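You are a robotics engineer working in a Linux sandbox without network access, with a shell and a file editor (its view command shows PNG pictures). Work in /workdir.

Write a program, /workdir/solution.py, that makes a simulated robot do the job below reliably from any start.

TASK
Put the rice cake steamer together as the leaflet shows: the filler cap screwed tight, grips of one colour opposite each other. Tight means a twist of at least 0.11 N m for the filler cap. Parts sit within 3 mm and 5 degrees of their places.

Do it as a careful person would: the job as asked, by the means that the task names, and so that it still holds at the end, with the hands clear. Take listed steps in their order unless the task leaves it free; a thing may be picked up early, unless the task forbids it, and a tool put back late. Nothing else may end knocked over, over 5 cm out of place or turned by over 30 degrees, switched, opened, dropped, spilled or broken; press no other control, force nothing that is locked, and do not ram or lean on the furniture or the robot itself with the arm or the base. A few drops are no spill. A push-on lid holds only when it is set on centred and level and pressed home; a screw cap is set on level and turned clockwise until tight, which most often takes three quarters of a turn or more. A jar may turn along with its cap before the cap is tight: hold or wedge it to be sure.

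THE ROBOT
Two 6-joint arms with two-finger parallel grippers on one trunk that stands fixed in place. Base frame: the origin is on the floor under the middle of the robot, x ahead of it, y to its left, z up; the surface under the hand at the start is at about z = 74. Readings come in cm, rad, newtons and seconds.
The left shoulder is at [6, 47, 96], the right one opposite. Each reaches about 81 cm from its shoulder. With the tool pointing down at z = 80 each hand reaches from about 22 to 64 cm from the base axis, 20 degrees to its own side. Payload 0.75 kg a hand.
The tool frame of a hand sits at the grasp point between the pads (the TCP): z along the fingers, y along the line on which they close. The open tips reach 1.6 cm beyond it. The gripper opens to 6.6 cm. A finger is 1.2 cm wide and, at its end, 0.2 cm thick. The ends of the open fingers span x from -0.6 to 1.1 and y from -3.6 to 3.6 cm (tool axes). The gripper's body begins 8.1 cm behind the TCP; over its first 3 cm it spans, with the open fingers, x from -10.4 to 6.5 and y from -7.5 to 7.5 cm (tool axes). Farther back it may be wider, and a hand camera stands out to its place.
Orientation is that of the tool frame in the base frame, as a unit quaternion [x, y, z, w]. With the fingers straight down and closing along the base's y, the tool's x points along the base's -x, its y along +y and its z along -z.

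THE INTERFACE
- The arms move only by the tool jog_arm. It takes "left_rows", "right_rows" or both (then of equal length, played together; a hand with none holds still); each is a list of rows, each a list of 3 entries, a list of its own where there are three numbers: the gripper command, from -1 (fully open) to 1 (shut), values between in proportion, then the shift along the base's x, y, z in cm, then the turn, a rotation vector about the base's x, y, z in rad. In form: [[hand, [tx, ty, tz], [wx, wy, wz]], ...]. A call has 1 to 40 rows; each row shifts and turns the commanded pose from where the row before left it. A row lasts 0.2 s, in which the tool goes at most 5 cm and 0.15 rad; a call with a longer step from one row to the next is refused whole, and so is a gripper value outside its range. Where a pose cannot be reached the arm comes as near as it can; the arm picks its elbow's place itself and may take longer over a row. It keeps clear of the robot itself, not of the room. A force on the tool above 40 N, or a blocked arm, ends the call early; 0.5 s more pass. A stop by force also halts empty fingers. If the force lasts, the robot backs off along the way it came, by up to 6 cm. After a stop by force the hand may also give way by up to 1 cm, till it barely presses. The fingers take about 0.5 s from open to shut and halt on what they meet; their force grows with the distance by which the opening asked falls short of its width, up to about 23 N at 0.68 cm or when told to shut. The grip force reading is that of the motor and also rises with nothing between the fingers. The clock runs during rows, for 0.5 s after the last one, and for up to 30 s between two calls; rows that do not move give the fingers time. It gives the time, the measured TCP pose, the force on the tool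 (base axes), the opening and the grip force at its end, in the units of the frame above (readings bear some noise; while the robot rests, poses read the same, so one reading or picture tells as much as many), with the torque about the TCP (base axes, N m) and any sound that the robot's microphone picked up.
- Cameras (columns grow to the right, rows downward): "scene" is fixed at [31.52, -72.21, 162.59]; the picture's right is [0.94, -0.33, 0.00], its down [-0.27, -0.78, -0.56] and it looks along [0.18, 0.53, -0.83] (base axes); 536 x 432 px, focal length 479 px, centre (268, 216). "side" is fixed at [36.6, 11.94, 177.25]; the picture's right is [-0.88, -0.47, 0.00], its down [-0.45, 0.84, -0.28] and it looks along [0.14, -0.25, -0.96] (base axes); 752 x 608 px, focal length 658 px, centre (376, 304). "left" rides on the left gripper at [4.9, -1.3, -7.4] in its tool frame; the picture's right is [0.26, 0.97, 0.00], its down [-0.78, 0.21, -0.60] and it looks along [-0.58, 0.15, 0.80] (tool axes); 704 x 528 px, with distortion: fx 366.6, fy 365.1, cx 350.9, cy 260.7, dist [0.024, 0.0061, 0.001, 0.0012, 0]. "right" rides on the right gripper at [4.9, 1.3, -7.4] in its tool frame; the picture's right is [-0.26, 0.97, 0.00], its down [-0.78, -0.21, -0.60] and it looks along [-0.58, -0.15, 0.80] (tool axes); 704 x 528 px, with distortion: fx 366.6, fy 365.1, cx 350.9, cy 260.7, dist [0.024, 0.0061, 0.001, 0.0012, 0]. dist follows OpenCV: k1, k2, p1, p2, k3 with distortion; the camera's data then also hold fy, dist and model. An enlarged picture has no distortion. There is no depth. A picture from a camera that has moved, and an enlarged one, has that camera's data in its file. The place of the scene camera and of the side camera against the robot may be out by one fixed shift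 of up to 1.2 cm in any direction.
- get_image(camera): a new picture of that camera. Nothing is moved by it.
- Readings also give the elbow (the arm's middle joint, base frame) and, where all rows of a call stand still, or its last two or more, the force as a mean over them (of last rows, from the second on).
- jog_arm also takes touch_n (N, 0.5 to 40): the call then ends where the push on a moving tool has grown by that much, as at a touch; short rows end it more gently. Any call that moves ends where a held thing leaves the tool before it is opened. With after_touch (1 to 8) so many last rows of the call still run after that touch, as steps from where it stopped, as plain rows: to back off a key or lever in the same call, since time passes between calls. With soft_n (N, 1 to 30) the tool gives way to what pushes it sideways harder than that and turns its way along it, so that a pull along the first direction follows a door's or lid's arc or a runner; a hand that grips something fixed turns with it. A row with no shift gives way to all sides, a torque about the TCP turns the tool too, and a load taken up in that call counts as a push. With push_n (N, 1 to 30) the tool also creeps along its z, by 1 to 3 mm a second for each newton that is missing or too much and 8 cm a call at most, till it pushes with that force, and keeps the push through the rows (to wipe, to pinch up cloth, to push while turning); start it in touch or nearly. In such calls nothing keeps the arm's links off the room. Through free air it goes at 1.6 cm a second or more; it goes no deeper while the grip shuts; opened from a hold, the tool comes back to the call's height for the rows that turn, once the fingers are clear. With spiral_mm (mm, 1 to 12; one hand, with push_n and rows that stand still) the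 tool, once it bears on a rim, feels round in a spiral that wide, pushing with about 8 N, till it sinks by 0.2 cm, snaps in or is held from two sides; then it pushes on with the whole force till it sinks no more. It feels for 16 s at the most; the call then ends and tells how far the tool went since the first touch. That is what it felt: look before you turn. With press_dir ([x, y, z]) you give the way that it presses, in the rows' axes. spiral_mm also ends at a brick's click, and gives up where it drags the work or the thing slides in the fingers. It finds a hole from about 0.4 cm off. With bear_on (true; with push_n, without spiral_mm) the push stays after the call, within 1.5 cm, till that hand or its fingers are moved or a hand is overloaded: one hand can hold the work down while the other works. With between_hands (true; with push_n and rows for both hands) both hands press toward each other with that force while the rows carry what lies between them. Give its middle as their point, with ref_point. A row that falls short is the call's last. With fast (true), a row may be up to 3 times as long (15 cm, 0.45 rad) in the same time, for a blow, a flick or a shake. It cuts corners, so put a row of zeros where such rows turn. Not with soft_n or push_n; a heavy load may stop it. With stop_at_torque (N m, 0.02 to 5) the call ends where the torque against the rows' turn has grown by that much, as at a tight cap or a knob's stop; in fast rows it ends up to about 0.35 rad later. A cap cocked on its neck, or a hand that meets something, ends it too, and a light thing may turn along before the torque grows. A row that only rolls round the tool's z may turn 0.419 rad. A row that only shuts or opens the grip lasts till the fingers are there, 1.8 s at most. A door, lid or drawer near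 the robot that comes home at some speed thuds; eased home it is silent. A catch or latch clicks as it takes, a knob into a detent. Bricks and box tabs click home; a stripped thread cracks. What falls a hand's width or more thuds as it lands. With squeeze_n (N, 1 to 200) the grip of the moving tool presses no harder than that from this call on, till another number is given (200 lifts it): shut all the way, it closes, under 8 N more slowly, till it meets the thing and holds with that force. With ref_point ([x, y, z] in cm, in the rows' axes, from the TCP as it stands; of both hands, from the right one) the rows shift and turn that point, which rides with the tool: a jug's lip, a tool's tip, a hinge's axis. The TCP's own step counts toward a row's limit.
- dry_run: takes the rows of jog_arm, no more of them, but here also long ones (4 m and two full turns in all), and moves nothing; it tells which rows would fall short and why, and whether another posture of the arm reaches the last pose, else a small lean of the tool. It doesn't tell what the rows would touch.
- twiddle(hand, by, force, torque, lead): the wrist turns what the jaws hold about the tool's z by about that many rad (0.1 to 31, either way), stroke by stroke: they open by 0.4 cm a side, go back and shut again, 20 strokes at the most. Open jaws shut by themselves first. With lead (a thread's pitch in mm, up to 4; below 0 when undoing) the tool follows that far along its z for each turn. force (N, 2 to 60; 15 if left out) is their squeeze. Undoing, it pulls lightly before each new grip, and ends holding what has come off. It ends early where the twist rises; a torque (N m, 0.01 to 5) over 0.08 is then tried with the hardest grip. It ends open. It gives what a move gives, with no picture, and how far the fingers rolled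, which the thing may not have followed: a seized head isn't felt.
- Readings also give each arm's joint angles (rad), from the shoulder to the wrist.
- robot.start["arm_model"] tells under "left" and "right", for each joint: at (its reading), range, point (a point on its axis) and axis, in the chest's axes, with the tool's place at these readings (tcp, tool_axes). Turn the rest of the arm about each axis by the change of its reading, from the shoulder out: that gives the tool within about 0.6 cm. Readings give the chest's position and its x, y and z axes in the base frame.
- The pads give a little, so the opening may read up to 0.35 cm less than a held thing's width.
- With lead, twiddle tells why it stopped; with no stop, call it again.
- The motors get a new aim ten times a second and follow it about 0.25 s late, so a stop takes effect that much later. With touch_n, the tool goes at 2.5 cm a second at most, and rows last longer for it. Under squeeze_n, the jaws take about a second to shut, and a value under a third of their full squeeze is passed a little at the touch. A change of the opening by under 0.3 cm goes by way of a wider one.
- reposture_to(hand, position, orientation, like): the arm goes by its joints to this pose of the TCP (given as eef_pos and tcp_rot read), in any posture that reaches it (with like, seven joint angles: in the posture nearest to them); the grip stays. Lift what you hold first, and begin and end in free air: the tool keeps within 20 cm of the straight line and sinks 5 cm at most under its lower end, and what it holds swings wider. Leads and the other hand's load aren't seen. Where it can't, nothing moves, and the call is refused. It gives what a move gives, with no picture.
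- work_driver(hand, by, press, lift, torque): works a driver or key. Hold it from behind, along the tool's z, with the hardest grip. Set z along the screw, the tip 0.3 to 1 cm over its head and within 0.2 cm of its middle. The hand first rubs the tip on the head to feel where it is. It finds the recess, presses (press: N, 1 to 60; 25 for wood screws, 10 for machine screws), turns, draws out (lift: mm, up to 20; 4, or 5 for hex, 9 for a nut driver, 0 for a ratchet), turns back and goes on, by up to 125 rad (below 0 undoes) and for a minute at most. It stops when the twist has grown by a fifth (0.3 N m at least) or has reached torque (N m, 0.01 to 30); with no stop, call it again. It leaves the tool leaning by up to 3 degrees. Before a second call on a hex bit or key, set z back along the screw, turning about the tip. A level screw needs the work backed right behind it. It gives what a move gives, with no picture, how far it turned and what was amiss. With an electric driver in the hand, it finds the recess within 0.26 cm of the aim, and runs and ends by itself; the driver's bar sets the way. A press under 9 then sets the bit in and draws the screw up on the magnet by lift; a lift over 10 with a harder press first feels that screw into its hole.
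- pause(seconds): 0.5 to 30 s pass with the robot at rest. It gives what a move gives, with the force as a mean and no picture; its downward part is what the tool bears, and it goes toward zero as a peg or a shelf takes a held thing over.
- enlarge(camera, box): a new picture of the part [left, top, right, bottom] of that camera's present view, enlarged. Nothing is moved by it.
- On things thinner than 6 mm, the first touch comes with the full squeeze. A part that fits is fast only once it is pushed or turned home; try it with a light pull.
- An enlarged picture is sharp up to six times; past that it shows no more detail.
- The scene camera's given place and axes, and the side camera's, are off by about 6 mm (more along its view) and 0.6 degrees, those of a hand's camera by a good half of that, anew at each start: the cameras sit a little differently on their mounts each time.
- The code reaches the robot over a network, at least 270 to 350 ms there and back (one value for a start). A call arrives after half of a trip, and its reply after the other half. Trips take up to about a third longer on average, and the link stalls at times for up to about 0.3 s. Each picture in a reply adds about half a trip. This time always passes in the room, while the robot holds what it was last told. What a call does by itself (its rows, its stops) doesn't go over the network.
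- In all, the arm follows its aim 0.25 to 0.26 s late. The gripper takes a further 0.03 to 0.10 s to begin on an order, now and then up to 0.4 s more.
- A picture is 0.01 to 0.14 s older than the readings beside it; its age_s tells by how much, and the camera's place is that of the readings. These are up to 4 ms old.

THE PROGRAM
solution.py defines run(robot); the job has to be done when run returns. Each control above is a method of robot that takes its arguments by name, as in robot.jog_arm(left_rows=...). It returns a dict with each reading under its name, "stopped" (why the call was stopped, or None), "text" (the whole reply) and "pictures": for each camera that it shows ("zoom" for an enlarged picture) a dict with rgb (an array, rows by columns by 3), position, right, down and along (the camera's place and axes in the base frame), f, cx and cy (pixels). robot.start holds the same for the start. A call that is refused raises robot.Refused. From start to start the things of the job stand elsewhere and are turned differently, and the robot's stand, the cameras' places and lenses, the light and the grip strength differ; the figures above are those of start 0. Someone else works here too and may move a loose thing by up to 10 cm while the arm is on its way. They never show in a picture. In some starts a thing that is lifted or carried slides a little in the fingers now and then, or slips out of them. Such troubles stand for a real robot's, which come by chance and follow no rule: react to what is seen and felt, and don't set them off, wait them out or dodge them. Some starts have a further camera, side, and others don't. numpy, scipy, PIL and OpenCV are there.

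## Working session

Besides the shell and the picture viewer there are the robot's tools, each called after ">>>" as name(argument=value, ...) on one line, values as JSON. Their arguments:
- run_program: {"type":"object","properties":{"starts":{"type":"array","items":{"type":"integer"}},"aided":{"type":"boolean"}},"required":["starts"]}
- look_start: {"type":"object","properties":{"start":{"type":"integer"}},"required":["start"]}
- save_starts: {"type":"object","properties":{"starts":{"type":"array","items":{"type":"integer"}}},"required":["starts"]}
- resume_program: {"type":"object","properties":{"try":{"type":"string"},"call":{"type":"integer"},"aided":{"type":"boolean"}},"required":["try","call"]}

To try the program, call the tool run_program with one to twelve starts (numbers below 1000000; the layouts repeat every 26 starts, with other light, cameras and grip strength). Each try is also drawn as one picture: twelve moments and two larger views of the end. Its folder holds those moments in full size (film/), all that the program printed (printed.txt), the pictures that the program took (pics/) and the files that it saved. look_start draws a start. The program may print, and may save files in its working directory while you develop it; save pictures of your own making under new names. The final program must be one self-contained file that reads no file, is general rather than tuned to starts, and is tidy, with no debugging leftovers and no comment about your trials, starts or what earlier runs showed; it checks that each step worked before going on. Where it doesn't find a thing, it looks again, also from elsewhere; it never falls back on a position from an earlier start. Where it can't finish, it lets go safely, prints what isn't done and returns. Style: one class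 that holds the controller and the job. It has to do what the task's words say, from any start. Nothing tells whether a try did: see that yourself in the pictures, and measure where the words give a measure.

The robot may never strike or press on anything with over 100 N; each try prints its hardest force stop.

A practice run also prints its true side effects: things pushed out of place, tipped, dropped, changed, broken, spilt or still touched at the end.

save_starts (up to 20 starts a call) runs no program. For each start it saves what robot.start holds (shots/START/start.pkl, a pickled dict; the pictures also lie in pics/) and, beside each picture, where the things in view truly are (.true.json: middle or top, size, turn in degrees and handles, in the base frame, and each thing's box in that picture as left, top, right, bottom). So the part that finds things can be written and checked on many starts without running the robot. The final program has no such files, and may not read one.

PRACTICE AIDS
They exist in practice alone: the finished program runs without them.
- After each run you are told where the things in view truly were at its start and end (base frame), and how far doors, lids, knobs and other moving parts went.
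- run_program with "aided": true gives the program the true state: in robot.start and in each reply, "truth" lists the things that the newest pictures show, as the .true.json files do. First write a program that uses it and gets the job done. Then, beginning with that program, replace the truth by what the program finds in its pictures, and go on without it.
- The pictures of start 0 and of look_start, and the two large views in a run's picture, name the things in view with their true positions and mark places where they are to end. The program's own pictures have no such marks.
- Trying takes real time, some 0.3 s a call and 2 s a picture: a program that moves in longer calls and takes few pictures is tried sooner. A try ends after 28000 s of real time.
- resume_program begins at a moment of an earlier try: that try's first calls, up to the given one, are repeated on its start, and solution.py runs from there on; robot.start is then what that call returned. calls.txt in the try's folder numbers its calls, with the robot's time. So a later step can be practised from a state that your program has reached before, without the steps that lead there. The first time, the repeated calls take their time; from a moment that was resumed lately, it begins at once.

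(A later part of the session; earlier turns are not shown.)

View /workdir/tmp/m1.png

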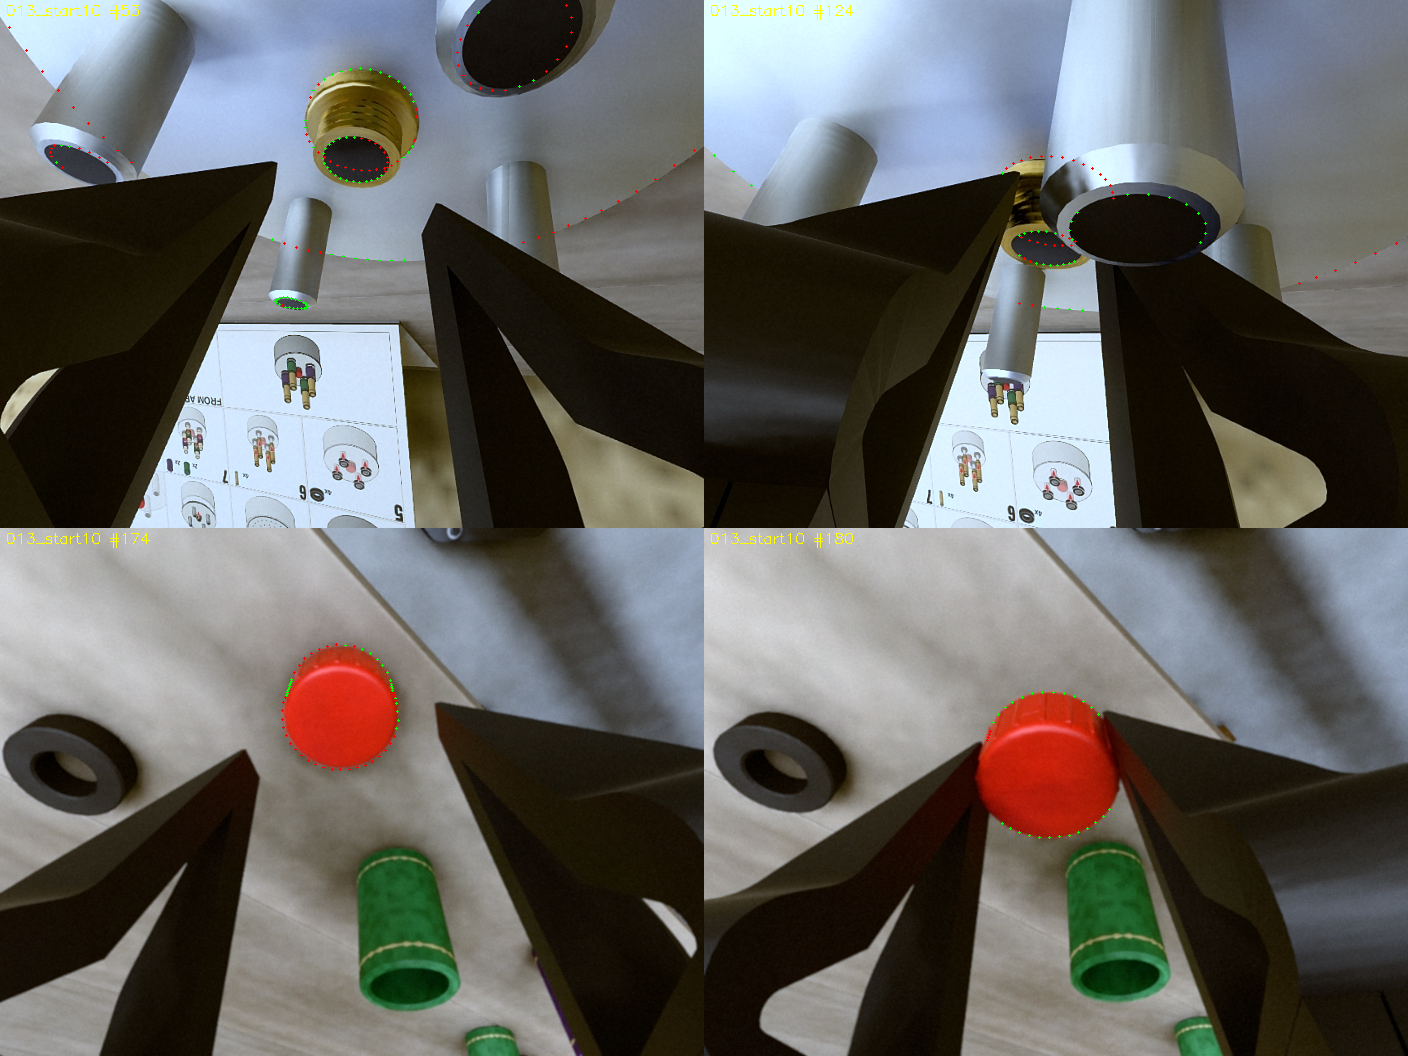

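```bash
cd /workdir && for r in 013_start3 013_start10; do grep -n -A1 "jog right {" runs/$r/log.txt | sed -e 's/time_s.*right_eef_pos/right_eef_pos/' -e 's/left_eef_pos.*|.*\[(/[(/' | cut -c1-420; done; grep -n -A22 "ENTER cap True" runs/013_start3/log.txt | grep -v time_s | cut -c1-200; head -c 600 runs/013_start3/calls.txt; grep -l "stop_at_torque\|twiddle" runs/*/solution.py
```

```text
143:710   jog right {'push_n': 10.0, 'stop_at_torque': 0.18} STOP None [] roll -0.73 z 85.87 F [-8.7, -1.9, 12.6] T [-0.15, -0.08, 0.08] open 3.34 (array([ 55.7 , -36.7 ,  84.15]), 0)
144-710     right_eef_pos: [55.61, -36.92, 85.91] | right_tcp_rot: [-0.445, 0.895, 0.009 [('steamer pot', 109.0), ('steamer lid', -72.0), ('filler cap', -13.0)]
145:719   jog right {'push_n': 10.0, 'stop_at_torque': 0.18} STOP None [] roll 1.24 z 85.72 F [-4.1, 1.2, 10.1] T [-0.14, 0.02, 0.06] open 3.37 (array([ 55.8 , -36.6 ,  84.05]), 0)
146-719     right_eef_pos: [55.66, -36.6, 85.75] | right_tcp_rot: [0.51, 0.86, 0.026, -0 [('steamer pot', 109.0), ('steamer lid', -72.0), ('filler cap', -128.0)]
147:726   jog right {'push_n': 10.0, 'stop_at_torque': 0.18} STOP None [] roll 2.81 z 85.51 F [6.0, 1.5, 10.5] T [-0.37, -0.04, 0.02] open 3.3 (array([ 55.8 , -36.6 ,  84.05]), 0)
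148-726     right_eef_pos: [55.9, -36.64, 85.53] | right_tcp_rot: [0.971, 0.234, 0.031 [('steamer pot', 109.0), ('steamer lid', -72.0), ('filler cap', 137.0)]
149:736   jog right {'push_n': 10.0, 'stop_at_torque': 0.18} STOP stopped in row 12 (right hand): the torque grew by the amount asked; the commanded pose is now the measured one [] roll 0.29 z 84.57 F [-1.6, 1.2, 2.6] T [0.09, -0.21, -0.02] open 0.0 None
150-736     right_eef_pos: [55.99, -37.14, 84.57] | right_tcp_rot: [0.073, 0.995, 0.039, 0 [('steamer pot', 135.0), ('steamer lid', -41.0), ('filler cap', 104.0)]
235:981   jog right {'push_n': 10.0, 'stop_at_torque': 0.18} STOP None [] roll -0.71 z 85.63 F [-7.6, -3.6, 11.0] T [-0.07, 0.33, 0.05] open 3.33 (array([ 55.9 , -30.2 ,  84.15]), 0)
236-981     right_eef_pos: [55.74, -30.64, 85.65] | right_tcp_rot: [-0.48, 0.876, 0.008 [('steamer pot', -85.0), ('steamer lid', -164.0), ('filler cap', -76.0)]
237:990   jog right {'push_n': 10.0, 'stop_at_torque': 0.18} STOP stopped in row 31 (right hand): the torque grew by the amount asked; the commanded pose is now the measured one [] roll 0.75 z 84.76 F [0.4, 2.1, 5.3] T [-0.78, 0.37, -0.17] open 3.38 (array([ 55.9 , -30.1 ,  84.15]), 0)
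238-990     right_eef_pos: [56.14, -30.8, 84.79] | right_tcp_rot: [0.237, 0.969, 0.052 [('steamer pot', -85.0), ('steamer lid', -164.0), ('filler cap', -165.0)]
142:700   ENTER cap True
143-710   jog right {'push_n': 10.0, 'stop_at_torque': 0.18} STOP None [] roll -0.73 z 85.87 F [-8.7, -1.9, 12.6] T [-0.15, -0.08, 0.08] open 3.34 (array([ 55.7 , -36.7 ,  84.15]), 0)
145-719   jog right {'push_n': 10.0, 'stop_at_torque': 0.18} STOP None [] roll 1.24 z 85.72 F [-4.1, 1.2, 10.1] T [-0.14, 0.02, 0.06] open 3.37 (array([ 55.8 , -36.6 ,  84.05]), 0)
147-726   jog right {'push_n': 10.0, 'stop_at_torque': 0.18} STOP None [] roll 2.81 z 85.51 F [6.0, 1.5, 10.5] T [-0.37, -0.04, 0.02] open 3.3 (array([ 55.8 , -36.6 ,  84.05]), 0)
149-736   jog right {'push_n': 10.0, 'stop_at_torque': 0.18} STOP stopped in row 12 (right hand): the torque grew by the amount asked; the commanded pose is now the measured one [] roll 0.29 z 84.57 F
151-736 SETBACK RuntimeError('the cap has left the fingers')
152-740 SEARCH cap (56.46 -37.04 74.00)
153-840 SETBACK LookupError('the cap is nowhere to be seen')
154-847 END real 1466
1 3.0 s jog_arm
2 6.5 s jog_arm
3 6.9 s get_image
4 9.2 s jog_arm
5 9.6 s get_image
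6 11.9 s jog_arm
7 12.4 s get_image
8 15.1 s jog_arm
9 15.5 s get_image
10 18.2 s jog_arm
11 18.6 s get_image
12 22.4 s jog_arm
13 22.8 s get_image
14 26.9 s jog_arm
15 27.3 s get_image
16 31.6 s jog_arm
17 32.1 s get_image
18 35.8 s jog_arm
19 36.1 s get_image
20 39.9 s jog_arm
21 43.0 s jog_arm
22 43.4 s get_image
23 45.8 s jog_arm
24 46.3 s get_image
25 48.6 s jog_arm
26 49.0 s get_image
27 51.7 s jog_arm
28 52.1 s get_image
29 54.8 s jog_arm
30 55.2 s get_image
31 58.1 s jog_arm
32 58.4 s get_image
33 60.9 runs/009_start6/solution.py
runs/009_start9/solution.py
runs/013_start0/solution.py
runs/013_start10/solution.py
runs/013_start3/solution.py
runs/013_start6/solution.py
```

```bash
cd /workdir && awk '$2>694 && $2<712' runs/013_start3/calls.txt; awk '$2>968 && $2<983' runs/013_start10/calls.txt; sed -n 128,142p runs/013_start3/log.txt | cut -c1-200; grep -i -B1 -A6 twid runs/009_start9/printed.txt runs/009_start9/log.txt 2>/dev/null | cut -c1-300 | head -30
```

```text
331 694.8 s jog_arm
332 696.1 s jog_arm
333 697.4 s jog_arm
334 698.9 s jog_arm
335 700.5 s jog_arm
336 700.9 s get_image
337 710.0 s jog_arm
506 969.1 s jog_arm
507 970.6 s jog_arm
508 971.8 s jog_arm
509 972.2 s get_image
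510 981.3 s jog_arm
660   #107 seated inspect lid (55.13 -36.89 81.59) chg (0.01 -0.00 0.09) err (-0.15 -0.00 0.09) lean 0.4/0.0 sh 0.73 n 161 sc 0.85 seen 0.83
660   #107 see inspect lid (55.27 -36.89 81.50) chg (0.15 -0.00 0.00) err (-0.03 0.01 0.00) lean 0.0/0.0 sh 0.84 n 184 sc 0.85 seen 0.83
660 INSTALL right cap (46.67 -22.07 74.00) > (55.27 -36.89 84.10) tilt 0 swing -36 0 effort 4.3
664   #108 see confirm cap (46.72 -21.99 74.00) chg (0.05 0.08 0.00) err (-0.08 0.01 0.05) lean 0.0/0.0 sh 0.83 n 49 sc 1.00 seen 1.00
667   #109 see confirm cap (46.69 -21.97 74.00) chg (-0.03 0.02 0.00) err (-0.11 0.03 0.05) lean 0.0/0.0 sh 0.68 n 40 sc 1.00 seen 1.00
673   steer True from (-0.03 -0.04 0.77) to (-0.12 -0.10 -0.14) 3s F [-2.6, -1.2, 2.6] 
677   #110 held pick cap (47.05 -22.10 76.72) chg (0.16 0.03 -0.23) err (0.06 -0.10 -0.23) lean 0.5/0.0 sh 0.53 n 31 
677   open 3.34
688   #111 held sight_guide cap (54.26 -33.49 86.66) chg (0.01 -0.01 0.04) err (-0.05 0.01 -0.29) lean 0.5/0.0 sh 0.56 n 33 
688   #111 see sight_guide neck (55.26 -36.87 82.83) chg (-0.01 0.02 0.00) err (-0.04 0.03 0.00) lean 0.0/0.0 sh 1.00 n 29 sc 1.00 seen 1.00
693   #112 held enter cap (55.15 -36.99 85.78) chg (0.04 -0.01 0.04) err (-0.04 0.01 -0.27) lean 0.9/1.0 sh 0.51 n 30 
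697   steer True from (-0.11 -0.12 0.96) to (0.01 0.04 0.06) 4s F [1.8, -0.4, 3.0] true (55.30 -36.70 85.05) tilt 1.0
700   steer True from (0.01 0.04 0.78) to (-0.07 -0.02 -0.02) 3s F [-2.9, -0.2, 1.6] true (55.20 -36.80 84.25) tilt 0.0
700   #113 held enter cap (55.18 -36.72 84.04) chg (0.01 -0.00 -0.02) err (-0.01 0.08 -0.21) lean 0.8/0.0 sh 0.49 n 29 
700   ENTER cap True
runs/009_start9/log.txt-stopped: the grip shut on nothing
runs/009_start9/log.txt:232 twiddled right cap est [ 58.78 -32.75  83.95] true [ 58.8  -33.1   85.15] (11, -112.0) open 3.42 F [2.1, 1.0, 2.7] the grip shut on nothing []
runs/009_start9/log.txt-233 released right cap est [ 58.4 -32.9  82.4] true [ 59.3  -33.3   85.05] (12, -114.0) open 5.22 F [6.4, 3.5, 3.0] None []
runs/009_start9/log.txt-      move r 6 [ 58.61 -32.64  90.12] miss [-0.29 -0.06 -0.57] [ 1.  5. -1.] lag [ 0.22 -1.   -1.   -1.    1.    0.83] fr [0.9  0.95 0.62 0.56 0.97 0.59] 
runs/009_start9/log.txt-   locate cap [ 59.1  -33.2   85.05] [ 0.7  -0.3   2.65] 14
runs/009_start9/log.txt-   locate lid [ 59.3 -33.3  82.3] [ 0.9 -0.4  2.5] 14
runs/009_start9/log.txt-INSERT seal [37.2 -7.2 74. ] [ 61.19 -38.78  80.73] namespace(cost=np.float64(4.807520081904086), tilt=np.float64(0.0), azimuth=np.float64(0.9057821035061856), final=np.float64(-1.2135966088280428)) error (0, 0, 0)
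runs/009_start9/log.txt-      move r 21 [37.2 -7.2 81.8] miss [ 0.28 -0.    0.19] [ 2. -2. -1.] lag [ 1.  1.  1. -1. -1. -1.] fr [0.9  0.95 0.62 0.56 0.97 0.59] 
```

```bash
cd /workdir && cat > tmp/exp_screw.py <<'EOF'
import numpy as np
from scipy.spatial.transform import Rotation as Ro
def run(robot):
    S=dict(s=robot.start); Z=[0,0,0]
    def ax(): return Ro.from_quat(S['s']['right_tcp_rot']).as_matrix()[:,2]
    def roll(): return S['s']['right_joint angles'][-1]
    def yaw(n):
        t=[t for t in S['s'].get('truth',[]) if t['name']==n]
        return (t[0]['yaw'],t[0]['centre'],t[0]['tilt']) if t else (999,0,0)
    def jog(tag,rows,**o):
        s=S['s']=robot.jog_arm(right_rows=[[g,[float(v) for v in a],[float(v) for v in b]] for g,a,b in rows],**o)
        h=[l for l in s['text'].split('\n') if 'heard' in l]
        print(tag,'r%.2f'%roll(),'tau%.2f'%-(np.array(s['right_torque'])@ax()),'F',s['right_contact_force'],'z',s['right_eef_pos'][2],'o',s['right_opening'],'cap',yaw('filler cap')[0],yaw('filler cap')[1][2] if yaw('filler cap')[1] else '','lid',yaw('steamer lid')[0],'pot',yaw('steamer pot')[0],(s['stopped'] or '')[:40],*h)
        return s
    def press(F):
        d=0
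        while S['s']['right_contact_force'][2]<F and d<1.6:
            jog('press',[(1,[0,0,-.2],Z),(1,Z,Z),(1,Z,Z)]); d+=.2
        return d
    tau=lambda: -(np.array(S['s']['right_torque'])@ax())
    d=press(7.5); lid=yaw('steamer lid')[0]; n=0
    for k in range(26):
        if roll()>2.6:
            jog('unload',[(1,[0,0,d],Z),(1,Z,Z)]); jog('open',[(-.4,Z,Z)]); jog('back',[(-.4,Z,-.35*ax())]*12); jog('shut',[(1,Z,Z)]); d=press(7.5)
        step=.1 if k<8 and tau()<.1 else .05
        jog('turn',[(1,Z,step*ax())]*6+[(1,Z,Z)]*2)
        if abs(yaw('steamer lid')[0]-lid)>20 or tau()>.6: break
    print(yaw('steamer pot'),yaw('filler cap'))
    jog('unload',[(1,[0,0,d],Z),(1,Z,Z)])
    for k in range(2): jog('turn',[(1,Z,.05*ax())]*4+[(1,Z,Z)]*2)
    jog('untwist',[(1,Z,-.03*ax())]+[(1,Z,Z)]*2)
    jog('open',[(-.4,Z,Z)]); jog('up',[(-.4,[0,0,1],Z)]*8)
EOF
cp tmp/exp_screw.py solution.py
```

```text
(no output)
```

>>> resume_program(try="013_start3", call=336, aided=true)

```text
start 3: the program ran to its end; ended at 806 s after 48 calls; force stops 0; side effects: none; picture: runs/014_start3/film.png
truly, at the start (base frame, cm): steamer pot middle [58.1, -1.0, 78.2], turned 115.0 degrees; splash guard middle [54.9, -33.3, 75.3], turned 5.0 degrees; steamer lid middle [65.4, 39.4, 76.9], turned 76.0 degrees; rubber seal middle [34.3, -17.8, 74.6], turned 74.0 degrees; bamboo tube middle [38.9, -28.5, 81.2], turned -95.0 degrees; woven grip middle [34.9, 3.9, 76.7], turned 154.0 degrees; rubber seal middle [65.7, -19.2, 74.6], turned 79.0 degrees; bamboo tube middle [38.4, -34.5, 81.2], turned -95.0 degrees; woven grip middle [37.8, 11.9, 76.7], turned -122.0 degrees; rubber seal middle [47.1, -18.4, 74.6], turned 175.0 degrees; bamboo tube middle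 [37.8, -40.5, 81.2], turned -95.0 degrees; woven grip middle [48.7, 47.4, 76.7], turned -26.0 degrees; rubber seal middle [44.7, 27.4, 74.6], turned 112.0 degrees; bamboo tube middle [37.3, -46.5, 81.2], turned -95.0 degrees; woven grip middle [45.5, 20.8, 76.7], turned 41.0 degrees; filler cap middle [39.8, -3.2, 74.9], turned -36.0 degrees
truly, at the end (base frame, cm): steamer pot middle [55.4, -36.8, 78.2], turned 110.0 degrees; splash guard middle [55.4, -36.9, 79.9], turned 23.0 degrees; steamer lid middle [55.5, -36.8, 84.4], turned -77.0 degrees; rubber seal middle [34.3, -17.8, 74.6], turned 74.0 degrees; bamboo tube middle [38.9, -28.5, 81.2], turned -95.0 degrees; woven grip middle [34.9, 3.9, 76.7], turned 154.0 degrees; rubber seal middle [65.7, -19.2, 74.6], turned 79.0 degrees; bamboo tube middle [38.4, -34.5, 81.2], turned -95.0 degrees; woven grip middle [37.8, 11.9, 76.7], turned -122.0 degrees; rubber seal middle [46.8, -54.0, 74.6], turned 130.0 degrees; bamboo tube middle [37.8, -40.5, 81.2], turned -95.0 degrees; woven grip middle [48.7, 47.4, 76.7], turned -26.0 degrees; rubber seal middle [44.7, 27.4, 74.6], turned 112.0 degrees; bamboo tube middle [37.3, -46.5, 81.2], turned -95.0 degrees; woven grip middle [45.5, 20.8, 76.7], turned 41.0 degrees; filler cap middle [55.5, -36.8, 84.8], turned -152.0 degrees
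 r-0.29 tau0.06 F [-5.5, -0.6, 3.0] z 85.48 o 3.3 cap 79.0 85.0 lid -71.0 pot 110.0 
turn r0.01 tau0.09 F [-1.3, -1.1, 4.5] z 85.52 o 3.3 cap 62.0 85.0 lid -71.0 pot 110.0 
turn r0.32 tau0.03 F [-2.4, -1.2, 1.1] z 85.48 o 3.3 cap 44.0 85.0 lid -71.0 pot 110.0 
turn r0.62 tau0.03 F [-7.8, -1.8, 2.0] z 85.49 o 3.3 cap 27.0 85.0 lid -71.0 pot 110.0 
turn r0.92 tau0.01 F [-1.2, 0.0, 1.3] z 85.49 o 3.3 cap 9.0 85.0 lid -71.0 pot 110.0 
turn r1.22 tau0.01 F [-5.6, -1.7, 1.2] z 85.44 o 3.32 cap -8.0 85.0 lid -72.0 pot 110.0 
turn r1.52 tau0.01 F [-9.5, -1.0, 0.5] z 85.36 o 3.3 cap -26.0 84.9 lid -72.0 pot 110.0 
turn r1.83 tau0.05 F [-7.1, -1.2, -0.8] z 85.33 o 3.3 cap -44.0 84.9 lid -72.0 pot 110.0 
turn r2.13 tau0.07 F [-8.4, -1.6, 0.3] z 85.35 o 3.3 cap -61.0 84.9 lid -72.0 pot 110.0 
turn r2.43 tau0.11 F [-7.9, -1.7, 1.4] z 85.39 o 3.3 cap -78.0 85.0 lid -72.0 pot 110.0 
turn r2.73 tau0.08 F [-6.2, -2.2, 3.1] z 85.41 o 3.3 cap -96.0 85.0 lid -72.0 pot 110.0 
unload r2.73 tau0.03 F [-7.2, -1.4, 0.5] z 85.42 o 3.3 cap -96.0 85.1 lid -72.0 pot 110.0 
open r2.74 tau0.01 F [0.5, 0.1, -0.5] z 85.42 o 4.69 cap -96.0 84.8 lid -72.0 pot 110.0 
back r-1.45 tau0.01 F [4.6, 1.6, 1.7] z 85.46 o 4.69 cap -96.0 84.8 lid -72.0 pot 110.0 
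shut r-1.45 tau-0.02 F [-2.9, -1.1, -1.3] z 85.35 o 3.34 cap -96.0 84.8 lid -72.0 pot 110.0 
press r-1.45 tau-0.03 F [1.7, -0.1, 2.7] z 85.35 o 3.34 cap -96.0 84.8 lid -72.0 pot 110.0 
press r-1.45 tau0.02 F [-3.0, -1.8, 2.2] z 85.34 o 3.34 cap -96.0 84.8 lid -72.0 pot 110.0 
press r-1.45 tau-0.00 F [-2.6, -0.8, 4.9] z 85.34 o 3.34 cap -96.0 84.8 lid -72.0 pot 110.0 
press r-1.45 tau0.05 F [-3.2, -1.9, 8.2] z 85.31 o 3.34 cap -96.0 84.8 lid -72.0 pot 110.0 
turn r-1.16 tau0.04 F [-0.5, 0.0, 6.8] z 85.25 o 3.3 cap -113.0 84.8 lid -72.0 pot 110.0 
turn r-0.85 tau0.06 F [6.6, 1.5, 10.3] z 85.18 o 3.3 cap -130.0 84.8 lid -72.0 pot 110.0 
(110.0, [55.4, -36.8, 78.2], 0) (-130.0, [55.5, -36.8, 84.8], 0)
unload r-0.85 tau0.03 F [1.8, 0.2, 1.2] z 85.19 o 3.3 cap -130.0 84.8 lid -72.0 pot 110.0 
turn r-0.65 tau0.05 F [-5.9, -2.0, -0.4] z 85.29 o 3.28 cap -142.0 84.9 lid -73.0 pot 110.0 
turn r-0.45 tau0.10 F [-10.0, -1.5, -0.1] z 85.52 o 3.28 cap -153.0 85.2 lid -78.0 pot 110.0 
untwist r-0.48 tau-0.02 F [-3.1, 0.2, -0.2] z 85.5 o 3.28 cap -152.0 85.1 lid -77.0 pot 110.0 
open r-0.48 tau0.01 F [-1.2, 0.4, 0.9] z 85.52 o 4.58 cap -152.0 84.8 lid -77.0 pot 110.0 
up r-0.49 tau0.02 F [0.1, -0.7, -2.7] z 91.63 o 4.58 cap -152.0 84.8 lid -77.0 pot 110.0
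```

```bash
cd /workdir && head -32 runs/014_start3/printed.txt; grep -n -i "twid" -r runs/009_start6/log.txt runs/009_start6/printed.txt | cut -c1-400 | head; ls runs/014_start3 runs/014_start3/film
```

```text
press r-2.72 tau0.03 F [-1.9, -0.1, 7.2] z 86.02 o 3.34 cap 101.0 85.2 lid -72.0 pot 110.0 
press r-2.72 tau0.01 F [-2.2, -0.5, 10.5] z 86.01 o 3.34 cap 101.0 85.2 lid -72.0 pot 110.0 
turn r-2.12 tau0.05 F [-5.1, -1.6, 7.8] z 85.97 o 3.34 cap 67.0 85.2 lid -72.0 pot 110.0 
turn r-1.52 tau0.04 F [-3.5, -2.2, 11.7] z 85.92 o 3.34 cap 33.0 85.1 lid -71.0 pot 110.0 
turn r-0.92 tau-0.00 F [-2.3, -2.0, 9.8] z 85.92 o 3.34 cap -2.0 85.1 lid -71.0 pot 110.0 
turn r-0.31 tau0.03 F [-1.1, -0.9, 8.7] z 85.9 o 3.34 cap -36.0 85.1 lid -71.0 pot 110.0 
turn r0.29 tau0.09 F [-10.5, -1.5, 3.2] z 85.87 o 3.34 cap -71.0 85.1 lid -71.0 pot 110.0 
turn r0.90 tau0.04 F [-10.3, -2.2, 3.1] z 85.85 o 3.34 cap -106.0 85.1 lid -71.0 pot 110.0 
turn r1.49 tau0.05 F [2.8, 1.5, 5.9] z 85.8 o 3.34 cap -140.0 85.0 lid -71.0 pot 110.0 
turn r2.09 tau0.04 F [1.1, -0.1, 5.9] z 85.77 o 3.32 cap -175.0 85.0 lid -71.0 pot 110.0 
turn r2.39 tau0.02 F [0.7, 0.5, 6.6] z 85.75 o 3.32 cap 168.0 85.0 lid -71.0 pot 110.0 
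turn r2.70 tau0.03 F [-0.6, -1.0, 4.8] z 85.73 o 3.32 cap 150.0 85.0 lid -71.0 pot 110.0 
unload r2.70 tau0.02 F [-2.9, -0.4, 1.4] z 85.73 o 3.32 cap 150.0 85.0 lid -72.0 pot 110.0 
open r2.70 tau-0.01 F [-2.7, -0.1, 1.0] z 85.73 o 4.62 cap 150.0 85.0 lid -72.0 pot 110.0 
back r-1.48 tau-0.03 F [-2.1, -0.9, 0.1] z 85.57 o 4.62 cap 150.0 85.0 lid -72.0 pot 110.0 
shut r-1.49 tau-0.01 F [4.0, 0.3, 2.7] z 85.56 o 3.37 cap 150.0 85.0 lid -72.0 pot 110.0 
press r-1.49 tau-0.04 F [1.3, 0.1, 4.3] z 85.56 o 3.37 cap 150.0 85.0 lid -72.0 pot 110.0 
press r-1.49 tau-0.04 F [4.3, 1.5, 9.7] z 85.54 o 3.34 cap 150.0 85.0 lid -72.0 pot 110.0 
turn r-1.20 tau0.05 F [-8.2, -2.2, 0.6] z 85.55 o 3.34 cap 133.0 85.0 lid -72.0 pot 110.0 
turn r-0.90 tau0.06 F [-1.7, -1.0, 4.0] z 85.53 o 3.32 cap 115.0 85.0 lid -72.0 pot 110.0 
turn r-0.59 tau0.06 F [2.1, -0.4, 4.8] z 85.49 o 3.32 cap 97.0 85.0 lid -71.0 pot 110.0 
turn r-0.29 tau0.06 F [-5.5, -0.6, 3.0] z 85.48 o 3.3 cap 79.0 85.0 lid -71.0 pot 110.0 
turn r0.01 tau0.09 F [-1.3, -1.1, 4.5] z 85.52 o 3.3 cap 62.0 85.0 lid -71.0 pot 110.0 
turn r0.32 tau0.03 F [-2.4, -1.2, 1.1] z 85.48 o 3.3 cap 44.0 85.0 lid -71.0 pot 110.0 
turn r0.62 tau0.03 F [-7.8, -1.8, 2.0] z 85.49 o 3.3 cap 27.0 85.0 lid -71.0 pot 110.0 
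turn r0.92 tau0.01 F [-1.2, 0.0, 1.3] z 85.49 o 3.3 cap 9.0 85.0 lid -71.0 pot 110.0 
turn r1.22 tau0.01 F [-5.6, -1.7, 1.2] z 85.44 o 3.32 cap -8.0 85.0 lid -72.0 pot 110.0 
turn r1.52 tau0.01 F [-9.5, -1.0, 0.5] z 85.36 o 3.3 cap -26.0 84.9 lid -72.0 pot 110.0 
turn r1.83 tau0.05 F [-7.1, -1.2, -0.8] z 85.33 o 3.3 cap -44.0 84.9 lid -72.0 pot 110.0 
turn r2.13 tau0.07 F [-8.4, -1.6, 0.3] z 85.35 o 3.3 cap -61.0 84.9 lid -72.0 pot 110.0 
turn r2.43 tau0.11 F [-7.9, -1.7, 1.4] z 85.39 o 3.3 cap -78.0 85.0 lid -72.0 pot 110.0 
turn r2.73 tau0.08 F [-6.2, -2.2, 3.1] z 85.41 o 3.3 cap -96.0 85.0 lid -72.0 pot 110.0 
runs/009_start6/log.txt:138:291 twiddled right cap est [ 57.75 -33.49  82.74] true [ 57.7  -32.8   84.05] (0, 120.0) open 6.57 F [14.3, 4.6, 2.0] None []
runs/009_start6/log.txt:163:315 twiddled right cap est [ 57.77 -33.48  82.47] true [ 57.9  -33.3   84.05] (0, 83.0) open 5.13 F [-2.4, -1.2, -1.3] the twist at the wrist rose to the torque asked for []
runs/014_start3:
calls.txt
film
film.png
pics
printed.txt
solution.py

runs/014_start3/film:
00_0s.png
01_27s.png
02_52s.png
03_112s.png
04_145s.png
05_216s.png
06_287s.png
07_360s.png
08_446s.png
09_554s.png
10_687s.png
11_806s.png
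```

```bash
cd /workdir && cat > tmp/exp_screw.py <<'EOF'
import numpy as np
from scipy.spatial.transform import Rotation as Ro
def run(robot):
    S=dict(s=robot.start); Z=[0,0,0]
    def ax(): return Ro.from_quat(S['s']['right_tcp_rot']).as_matrix()[:,2]
    def roll(): return S['s']['right_joint angles'][-1]
    def pos(): return np.array(S['s']['right_eef_pos'])
    def yaw(n):
        t=[t for t in S['s'].get('truth',[]) if t['name']==n]
        return (t[0]['yaw'],t[0]['centre'],t[0]['tilt']) if t else (999,[0,0,0],0)
    def jog(tag,rows,**o):
        s=S['s']=robot.jog_arm(right_rows=[[g,[float(v) for v in a],[float(v) for v in b]] for g,a,b in rows],**o)
        h=[l for l in s['text'].split('\n') if 'heard' in l]
        if tag: print(tag,'r%.2f'%roll(),'tau%.2f'%-(np.array(s['right_torque'])@ax()),'Fz',s['right_contact_force'][2],(pos()-p0).round(2),'cap',yaw('filler cap')[0],yaw('filler cap')[1][2],'lid',yaw('steamer lid')[0],'pot',yaw('steamer pot')[0],(s['stopped'] or '')[:50],*h)
        return s
    tau=lambda: -(np.array(S['s']['right_torque'])@ax())
    p0=pos(); lid=yaw('steamer lid')[0]; slow=False
    for k in range(34):
        if roll()>2.6:
            jog('',[(1,[0,0,.4],Z),(1,Z,Z)]); jog('',[(-.5,Z,Z)]); jog('',[(-.5,[0,0,1],Z)]*4+[(-.5,Z,-.33*ax())]*16)
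            for _ in range(14):
                m=p0-pos()+[0,0,.1]
                if m[2]>-.1: break
                jog('',[(-.5,[.6*m[0],.6*m[1],max(m[2],-.4)],Z),(-.5,Z,Z)])
            jog('shut',[(1,Z,Z)])
        n,step=(3,.04) if slow else (min(12,int((2.75-roll())/.08)),.08)
        s=jog('turn',[(1,Z,step*ax())]*n+[(1,Z,Z)]*2,push_n=5,**({} if slow else dict(stop_at_torque=.12)))
        slow=slow or bool(s['stopped'])
        if abs(yaw('steamer lid')[0]-lid)>25 or tau()>.7: break
    print(yaw('steamer pot'),yaw('filler cap'))
    jog('open',[(-.4,Z,Z)]); jog('up',[(-.4,[0,0,1],Z)]*8)
EOF
cp tmp/exp_screw.py solution.py
```

```text
(no output)
```

>>> resume_program(try="013_start3", call=336, aided=true)

```text
start 3: the program ran to its end; ended at 863 s after 69 calls; force stops 0; side effects: none; picture: runs/015_start3/film.png
truly, at the start (base frame, cm): steamer pot middle [58.1, -1.0, 78.2], turned 115.0 degrees; splash guard middle [54.9, -33.3, 75.3], turned 5.0 degrees; steamer lid middle [65.4, 39.4, 76.9], turned 76.0 degrees; rubber seal middle [34.3, -17.8, 74.6], turned 74.0 degrees; bamboo tube middle [38.9, -28.5, 81.2], turned -95.0 degrees; woven grip middle [34.9, 3.9, 76.7], turned 154.0 degrees; rubber seal middle [65.7, -19.2, 74.6], turned 79.0 degrees; bamboo tube middle [38.4, -34.5, 81.2], turned -95.0 degrees; woven grip middle [37.8, 11.9, 76.7], turned -122.0 degrees; rubber seal middle [47.1, -18.4, 74.6], turned 175.0 degrees; bamboo tube middle [37.8, -40.5, 81.2], turned -95.0 degrees; woven grip middle [48.7, 47.4, 76.7], turned -26.0 degrees; rubber seal middle [44.7, 27.4, 74.6], turned 112.0 degrees; bamboo tube middle [37.3, -46.5, 81.2], turned -95.0 degrees; woven grip middle [45.5, 20.8, 76.7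], turned 41.0 degrees; filler cap middle [39.8, -3.2, 74.9], turned -36.0 degrees
truly, at the end (base frame, cm): steamer pot middle [55.5, -36.8, 78.2], turned 109.0 degrees; steamer lid middle [55.5, -36.8, 84.4], turned -104.0 degrees; rubber seal middle [34.3, -17.8, 74.6], turned 74.0 degrees; bamboo tube middle [38.9, -28.5, 81.2], turned -95.0 degrees; woven grip middle [34.9, 3.9, 76.7], turned 154.0 degrees; rubber seal middle [65.7, -19.2, 74.6], turned 79.0 degrees; bamboo tube middle [38.4, -34.5, 81.2], turned -95.0 degrees; woven grip middle [37.8, 11.9, 76.7], turned -122.0 degrees; rubber seal middle [46.8, -54.0, 74.6], turned 130.0 degrees; bamboo tube middle [37.8, -40.5, 81.2], turned -95.0 degrees; woven grip middle [48.7, 47.4, 76.7], turned -26.0 degrees; rubber seal middle [44.7, 27.4, 74.6], turned 112.0 degrees; bamboo tube middle [37.3, -46.5, 81.2], turned -95.0 degrees; woven grip middle [45.5, 20.8, 76.7], turned 41.0 degrees; filler cap middle [55.5, -36.8, 84.5], turned 70.0 degrees; peg board middle [38.1, -37.5, 75.8], turned -95.0 degrees
 r0.16 tau0.04 Fz 6.4 [ 0.    0.05 -0.19] cap -64.0 85.1 lid -71.0 pot 110.0 
turn r1.13 tau0.03 Fz 10.0 [ 0.12  0.21 -0.26] cap -119.0 85.0 lid -71.0 pot 110.0 
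turn r2.09 tau0.03 Fz 7.6 [ 0.24  0.23 -0.3 ] cap -175.0 85.0 lid -71.0 pot 110.0 
turn r2.73 tau0.03 Fz 8.0 [ 0.32  0.16 -0.39] cap 148.0 85.0 lid -71.0 pot 110.0 
shut r-2.54 tau-0.00 Fz 7.8 [ 0.01 -0.01  0.06] cap 148.0 85.0 lid -71.0 pot 110.0 
turn r-1.58 tau-0.01 Fz 9.2 [0.09 0.07 0.02] cap 93.0 85.0 lid -71.0 pot 110.0 
turn r-0.62 tau0.05 Fz 8.6 [ 0.12 -0.01 -0.11] cap 37.0 84.9 lid -72.0 pot 110.0 
turn r0.34 tau0.05 Fz 4.9 [ 0.14 -0.12 -0.18] cap -18.0 84.9 lid -72.0 pot 110.0 
turn r1.30 tau0.07 Fz 4.9 [ 0.13 -0.16 -0.23] cap -74.0 84.8 lid -72.0 pot 110.0 
turn r2.26 tau0.02 Fz 7.8 [ 0.06 -0.13 -0.32] cap -130.0 84.8 lid -72.0 pot 110.0 
turn r2.74 tau0.05 Fz 9.4 [ 0.03 -0.09 -0.37] cap -158.0 84.8 lid -72.0 pot 110.0 
shut r-2.52 tau0.03 Fz 4.6 [-0.07  0.01  0.06] cap -158.0 84.8 lid -72.0 pot 110.0 
turn r-1.57 tau0.06 Fz 7.3 [-0.01  0.08 -0.02] cap 147.0 84.7 lid -72.0 pot 110.0 
turn r-0.60 tau0.09 Fz 5.9 [ 0.08  0.06 -0.14] cap 92.0 84.7 lid -72.0 pot 110.0 
turn r0.35 tau0.14 Fz 4.9 [ 0.11 -0.08 -0.24] cap 37.0 84.7 lid -72.0 pot 110.0 
turn r1.31 tau0.05 Fz 7.7 [ 0.07 -0.14 -0.3 ] cap -18.0 84.6 lid -72.0 pot 110.0 
turn r2.27 tau0.06 Fz 8.5 [-0.03 -0.08 -0.34] cap -73.0 84.6 lid -72.0 pot 110.0 
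turn r2.75 tau0.06 Fz 9.7 [-0.06 -0.07 -0.45] cap -100.0 84.6 lid -72.0 pot 110.0 
shut r-2.52 tau0.02 Fz 7.8 [-0.03  0.08  0.06] cap -100.0 84.6 lid -72.0 pot 110.0 
turn r-1.56 tau0.05 Fz 7.9 [-0.03  0.1   0.01] cap -155.0 84.5 lid -73.0 pot 110.0 
turn r-0.60 tau0.09 Fz 6.9 [ 0.03  0.09 -0.14] cap 150.0 84.5 lid -73.0 pot 110.0 
turn r0.29 tau-0.07 Fz -2.1 [ 0.02 -0.03 -0.29] cap 101.0 84.5 lid -73.0 pot 110.0 stopped in row 13 (right hand): the torque grew by
turn r0.38 tau0.29 Fz 10.4 [ 0.15  0.09 -0.3 ] cap 96.0 84.5 lid -77.0 pot 110.0 
turn r0.51 tau0.23 Fz 2.4 [ 0.15  0.11 -0.29] cap 90.0 84.5 lid -84.0 pot 109.0 
turn r0.61 tau0.40 Fz 8.2 [ 0.24  0.1  -0.29] cap 84.0 84.5 lid -90.0 pot 109.0 
turn r0.74 tau0.34 Fz 4.5 [ 0.22  0.06 -0.29] cap 77.0 84.5 lid -97.0 pot 109.0 
turn r0.86 tau0.32 Fz 6.1 [ 0.22  0.06 -0.29] cap 70.0 84.5 lid -104.0 pot 109.0 
(109.0, [55.5, -36.8, 78.2], 0) (70.0, [55.5, -36.7, 84.5], 0)
open r0.86 tau0.01 Fz -0.6 [ 0.24  0.02 -0.3 ] cap 70.0 84.5 lid -104.0 pot 109.0 
up r0.87 tau-0.04 Fz -4.2 [-0.01 -0.08  5.38] cap 70.0 84.5 lid -104.0 pot 109.0
```

```bash
cd /workdir && tail -32 runs/013_start10/log.txt | cut -c1-190; grep -n "seated" runs/013_start6/log.txt runs/013_start0/log.txt | cut -c1-190; tail -25 runs/013_start0/log.txt | cut -c1-200
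```

```text
1351   ENTER tube True
1355   steer True from (-0.03 0.05 0.29) to (-0.06 0.04 0.05) 1s F [2.0, 0.7, 2.9] true (60.80 -33.10 84.20) tilt 0.0
1363   #243 see inspect lid (55.67 -30.47 81.50) chg (-0.01 0.04 0.00) err (-0.03 -0.17 0.00) lean 0.0/0.0 sh 0.95 n 78 sc 0.97 seen 0.48
1363   #243 seated inspect tube (60.79 -33.23 83.91) chg (0.02 -0.00 -0.12) err (-0.00 -0.14 -0.19) lean 0.1/0.0 sh 0.69 n 103 
1363 INSTALL right tube (38.35 -46.83 75.20) > (50.57 -27.70 84.03) tilt 0 swing 24 0 effort 3.8
1366   #244 see confirm tube (38.34 -46.84 75.20) chg (-0.01 -0.01 0.00) err (-0.06 -0.24 0.00) lean 0.0/0.0 sh 0.80 n 120 sc 0.83 seen 1.00
1369   #245 see confirm tube (38.34 -46.84 75.20) chg (0.00 -0.00 0.00) err (-0.06 -0.24 0.00) lean 0.0/0.0 sh 0.71 n 107 sc 0.79 seen 1.00
1374   steer True from (-0.02 -0.04 0.71) to (-0.03 0.08 0.02) 3s F [-1.1, 0.1, 2.4] 
1379   #246 held pick tube (38.44 -46.84 80.18) chg (0.09 -0.03 -0.13) err (-0.01 -0.21 -0.22) lean 0.5/1.0 sh 0.73 n 110 
1379   open 2.62
1385   #247 held sight_guide tube (50.65 -24.14 90.37) chg (0.00 -0.00 -0.01) err (-0.02 -0.18 -0.13) lean 0.7/1.0 sh 0.78 n 117 
1385   #247 see sight_guide nozzle (50.74 -26.17 82.83) chg (0.16 1.53 0.00) err (0.11 1.32 0.00) lean 0.0/0.0 sh 0.62 n 10 sc 0.98 seen 0.71
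1389   #248 held enter tube (50.72 -26.03 88.68) chg (-0.01 -0.01 -0.00) err (-0.08 -0.17 -0.12) lean 0.4/0.0 sh 0.75 n 113 
1399   steer True from (-0.02 0.14 1.13) to (-0.09 0.05 -0.13) 10s F [1.6, 0.5, -1.4] true (50.70 -26.00 87.60) tilt 1.0
1402   steer False from (-0.09 0.05 1.22) to (0.14 0.06 0.96) 3s F [9.6, 5.3, 8.0] true (50.80 -26.00 87.30) tilt 1.0
1402   ENTER tube False
1406   #249 held sight_guide tube (50.78 -24.44 90.94) chg (0.01 0.02 -0.00) err (-0.00 -0.16 -0.16) lean 0.8/1.0 sh 0.83 n 125 
1406   #249 see sight_guide nozzle (50.58 -27.70 82.83) chg (0.00 -0.00 0.00) err (-0.05 -0.21 0.00) lean 0.0/0.0 sh 1.00 n 23 sc 0.94 seen 1.00
1410   #250 held enter tube (50.58 -27.90 88.78) chg (-0.01 -0.00 0.01) err (-0.04 -0.16 -0.12) lean 0.4/0.0 sh 0.72 n 108 
1417   steer True from (0.00 -0.20 1.23) to (-0.04 0.01 0.02) 7s F [9.8, 4.5, 3.0] true (50.60 -27.50 87.70) tilt 1.0
1423   steer True from (-0.04 0.01 1.37) to (-0.04 -0.02 0.08) 6s F [7.6, 3.1, 2.6] true (50.50 -27.50 86.40) tilt 1.0
1423   #251 held enter tube (50.53 -27.73 86.26) chg (-0.00 0.00 -0.01) err (-0.04 -0.21 -0.14) lean 0.7/1.0 sh 0.67 n 100 
1423   ENTER tube True
1427   steer True from (-0.12 -0.06 0.35) to (-0.04 -0.03 0.02) 1s F [0.8, 0.0, 3.1] true (50.60 -27.60 84.20) tilt 1.0
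1434   #253 see inspect lid (55.69 -30.51 81.50) chg (0.02 -0.04 0.00) err (-0.01 -0.21 0.00) lean 0.0/0.0 sh 0.66 n 67 sc 0.92 seen 0.65
1434   #253 seated inspect tube (52.05 -26.00 84.36) chg (0.00 -0.01 0.33) err (1.15 1.47 0.25) lean 2.3/0.0 sh 0.09 n 14 
1439   #254 see inspect lid (55.78 -30.32 81.50) chg (0.09 0.19 0.00) err (0.08 -0.02 0.00) lean 0.0/0.0 sh 0.25 n 31 sc 0.71 seen 0.61
1439   #254 seated inspect tube (52.05 -26.00 83.77) chg (0.00 0.00 -0.27) err (1.35 1.60 -0.33) lean 0.0/0.0 sh 0.00 n 0 
1439 SETBACK RuntimeError('the tube does not sit in its place')
1443 SEARCH tube (52.05 -26.00 83.77)
1541 SETBACK LookupError('the tube is nowhere to be seen')
1548 END real 2791
runs/013_start6/log.txt:60:351   #55 seated inspect guard (54.70 -9.16 78.63) chg (-0.05 -0.06 0.03) err (-0.10 0.04 0.03) lean 0.2/0.0 sh 0.92 n 584 sc 0.64 seen 0.76
runs/013_start6/log.txt:135:652   #100 seated inspect lid (53.82 -38.67 81.57) chg (0.33 -0.09 0.07) err (-0.08 0.04 0.07) lean 0.2/0.0 sh 0.89 n 196 sc 0.83 seen 0.83
runs/013_start6/log.txt:137:657   #101 seated inspect lid (53.78 -38.70 81.58) chg (0.29 -0.12 0.08) err (-0.12 0.01 0.08) lean 0.2/0.0 sh 0.87 n 193 sc 0.84 seen 0.83
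runs/013_start0/log.txt:48:322   #50 seated inspect guard (60.55 -45.17 78.63) chg (0.04 0.10 0.03) err (-0.14 -0.37 0.03) lean 0.2/0.0 sh 0.90 n 581 sc 0.55 seen 0.78
874   found (66.97 6.00 74.00) (array([67.1,  6.5, 74. ]), 0)
874 HOP left lid (66.97 6.00 74.00) > (56.37 -5.15 74.00) tilt 44 swing 0 0 effort 10.3
878   #170 see confirm lid (66.86 6.25 74.00) chg (-0.12 0.25 0.00) err (-0.24 -0.25 0.00) lean 0.0/0.0 sh 0.80 n 130 sc 0.77 seen 0.61
881   #171 see confirm lid (66.88 6.11 74.00) chg (0.02 -0.14 0.00) err (-0.22 -0.39 0.00) lean 0.0/0.0 sh 0.39 n 56 sc 0.77 seen 0.74
881 SETBACK RuntimeError('the lid is not where it was')
885 SEARCH lid (66.86 6.25 74.00)
895   found (66.96 6.00 74.00) (array([67.1,  6.5, 74. ]), 0)
895 HOP left lid (66.96 6.00 74.00) > (56.37 -5.15 74.00) tilt 44 swing 0 0 effort 10.3
900   #175 see confirm lid (66.85 6.26 74.00) chg (-0.11 0.26 0.00) err (-0.25 -0.24 0.00) lean 0.0/0.0 sh 0.81 n 129 sc 0.71 seen 0.59
903   #176 see confirm lid (66.87 6.13 74.00) chg (0.03 -0.14 0.00) err (-0.23 -0.37 0.00) lean 0.0/0.0 sh 0.37 n 52 sc 0.78 seen 0.74
903 SETBACK RuntimeError('the lid is not where it was')
907 SEARCH lid (66.85 6.26 74.00)
917   found (66.95 6.01 74.00) (array([67.1,  6.5, 74. ]), 0)
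917 HOP left lid (66.95 6.01 74.00) > (56.37 -5.15 74.00) tilt 44 swing 0 0 effort 10.3
921   #180 see confirm lid (66.87 6.27 74.00) chg (-0.07 0.25 0.00) err (-0.23 -0.23 0.00) lean 0.0/0.0 sh 0.80 n 130 sc 0.72 seen 0.61
924   #181 see confirm lid (66.91 6.11 74.00) chg (0.03 -0.16 0.00) err (-0.19 -0.39 0.00) lean 0.0/0.0 sh 0.38 n 55 sc 0.75 seen 0.74
924 SETBACK RuntimeError('the lid is not where it was')
928 SEARCH lid (66.87 6.27 74.00)
938   found (66.97 6.02 74.00) (array([67.1,  6.5, 74. ]), 0)
938 HOP left lid (66.97 6.02 74.00) > (56.37 -5.15 74.00) tilt 44 swing 0 0 effort 10.4
943   #185 see confirm lid (66.84 6.26 74.00) chg (-0.13 0.24 0.00) err (-0.26 -0.24 0.00) lean 0.0/0.0 sh 0.81 n 130 sc 0.76 seen 0.59
946   #186 see confirm lid (66.86 6.22 74.00) chg (0.02 -0.03 0.00) err (-0.24 -0.28 0.00) lean 0.0/0.0 sh 0.53 n 77 sc 0.81 seen 0.74
949   steer True from (-0.27 -0.09 0.34) to (-0.26 0.18 -0.38) 1s F [-11.0, 7.5, 2.7] 
951 SETBACK RuntimeError('the fingers missed the lid')
957 END real 1558
```

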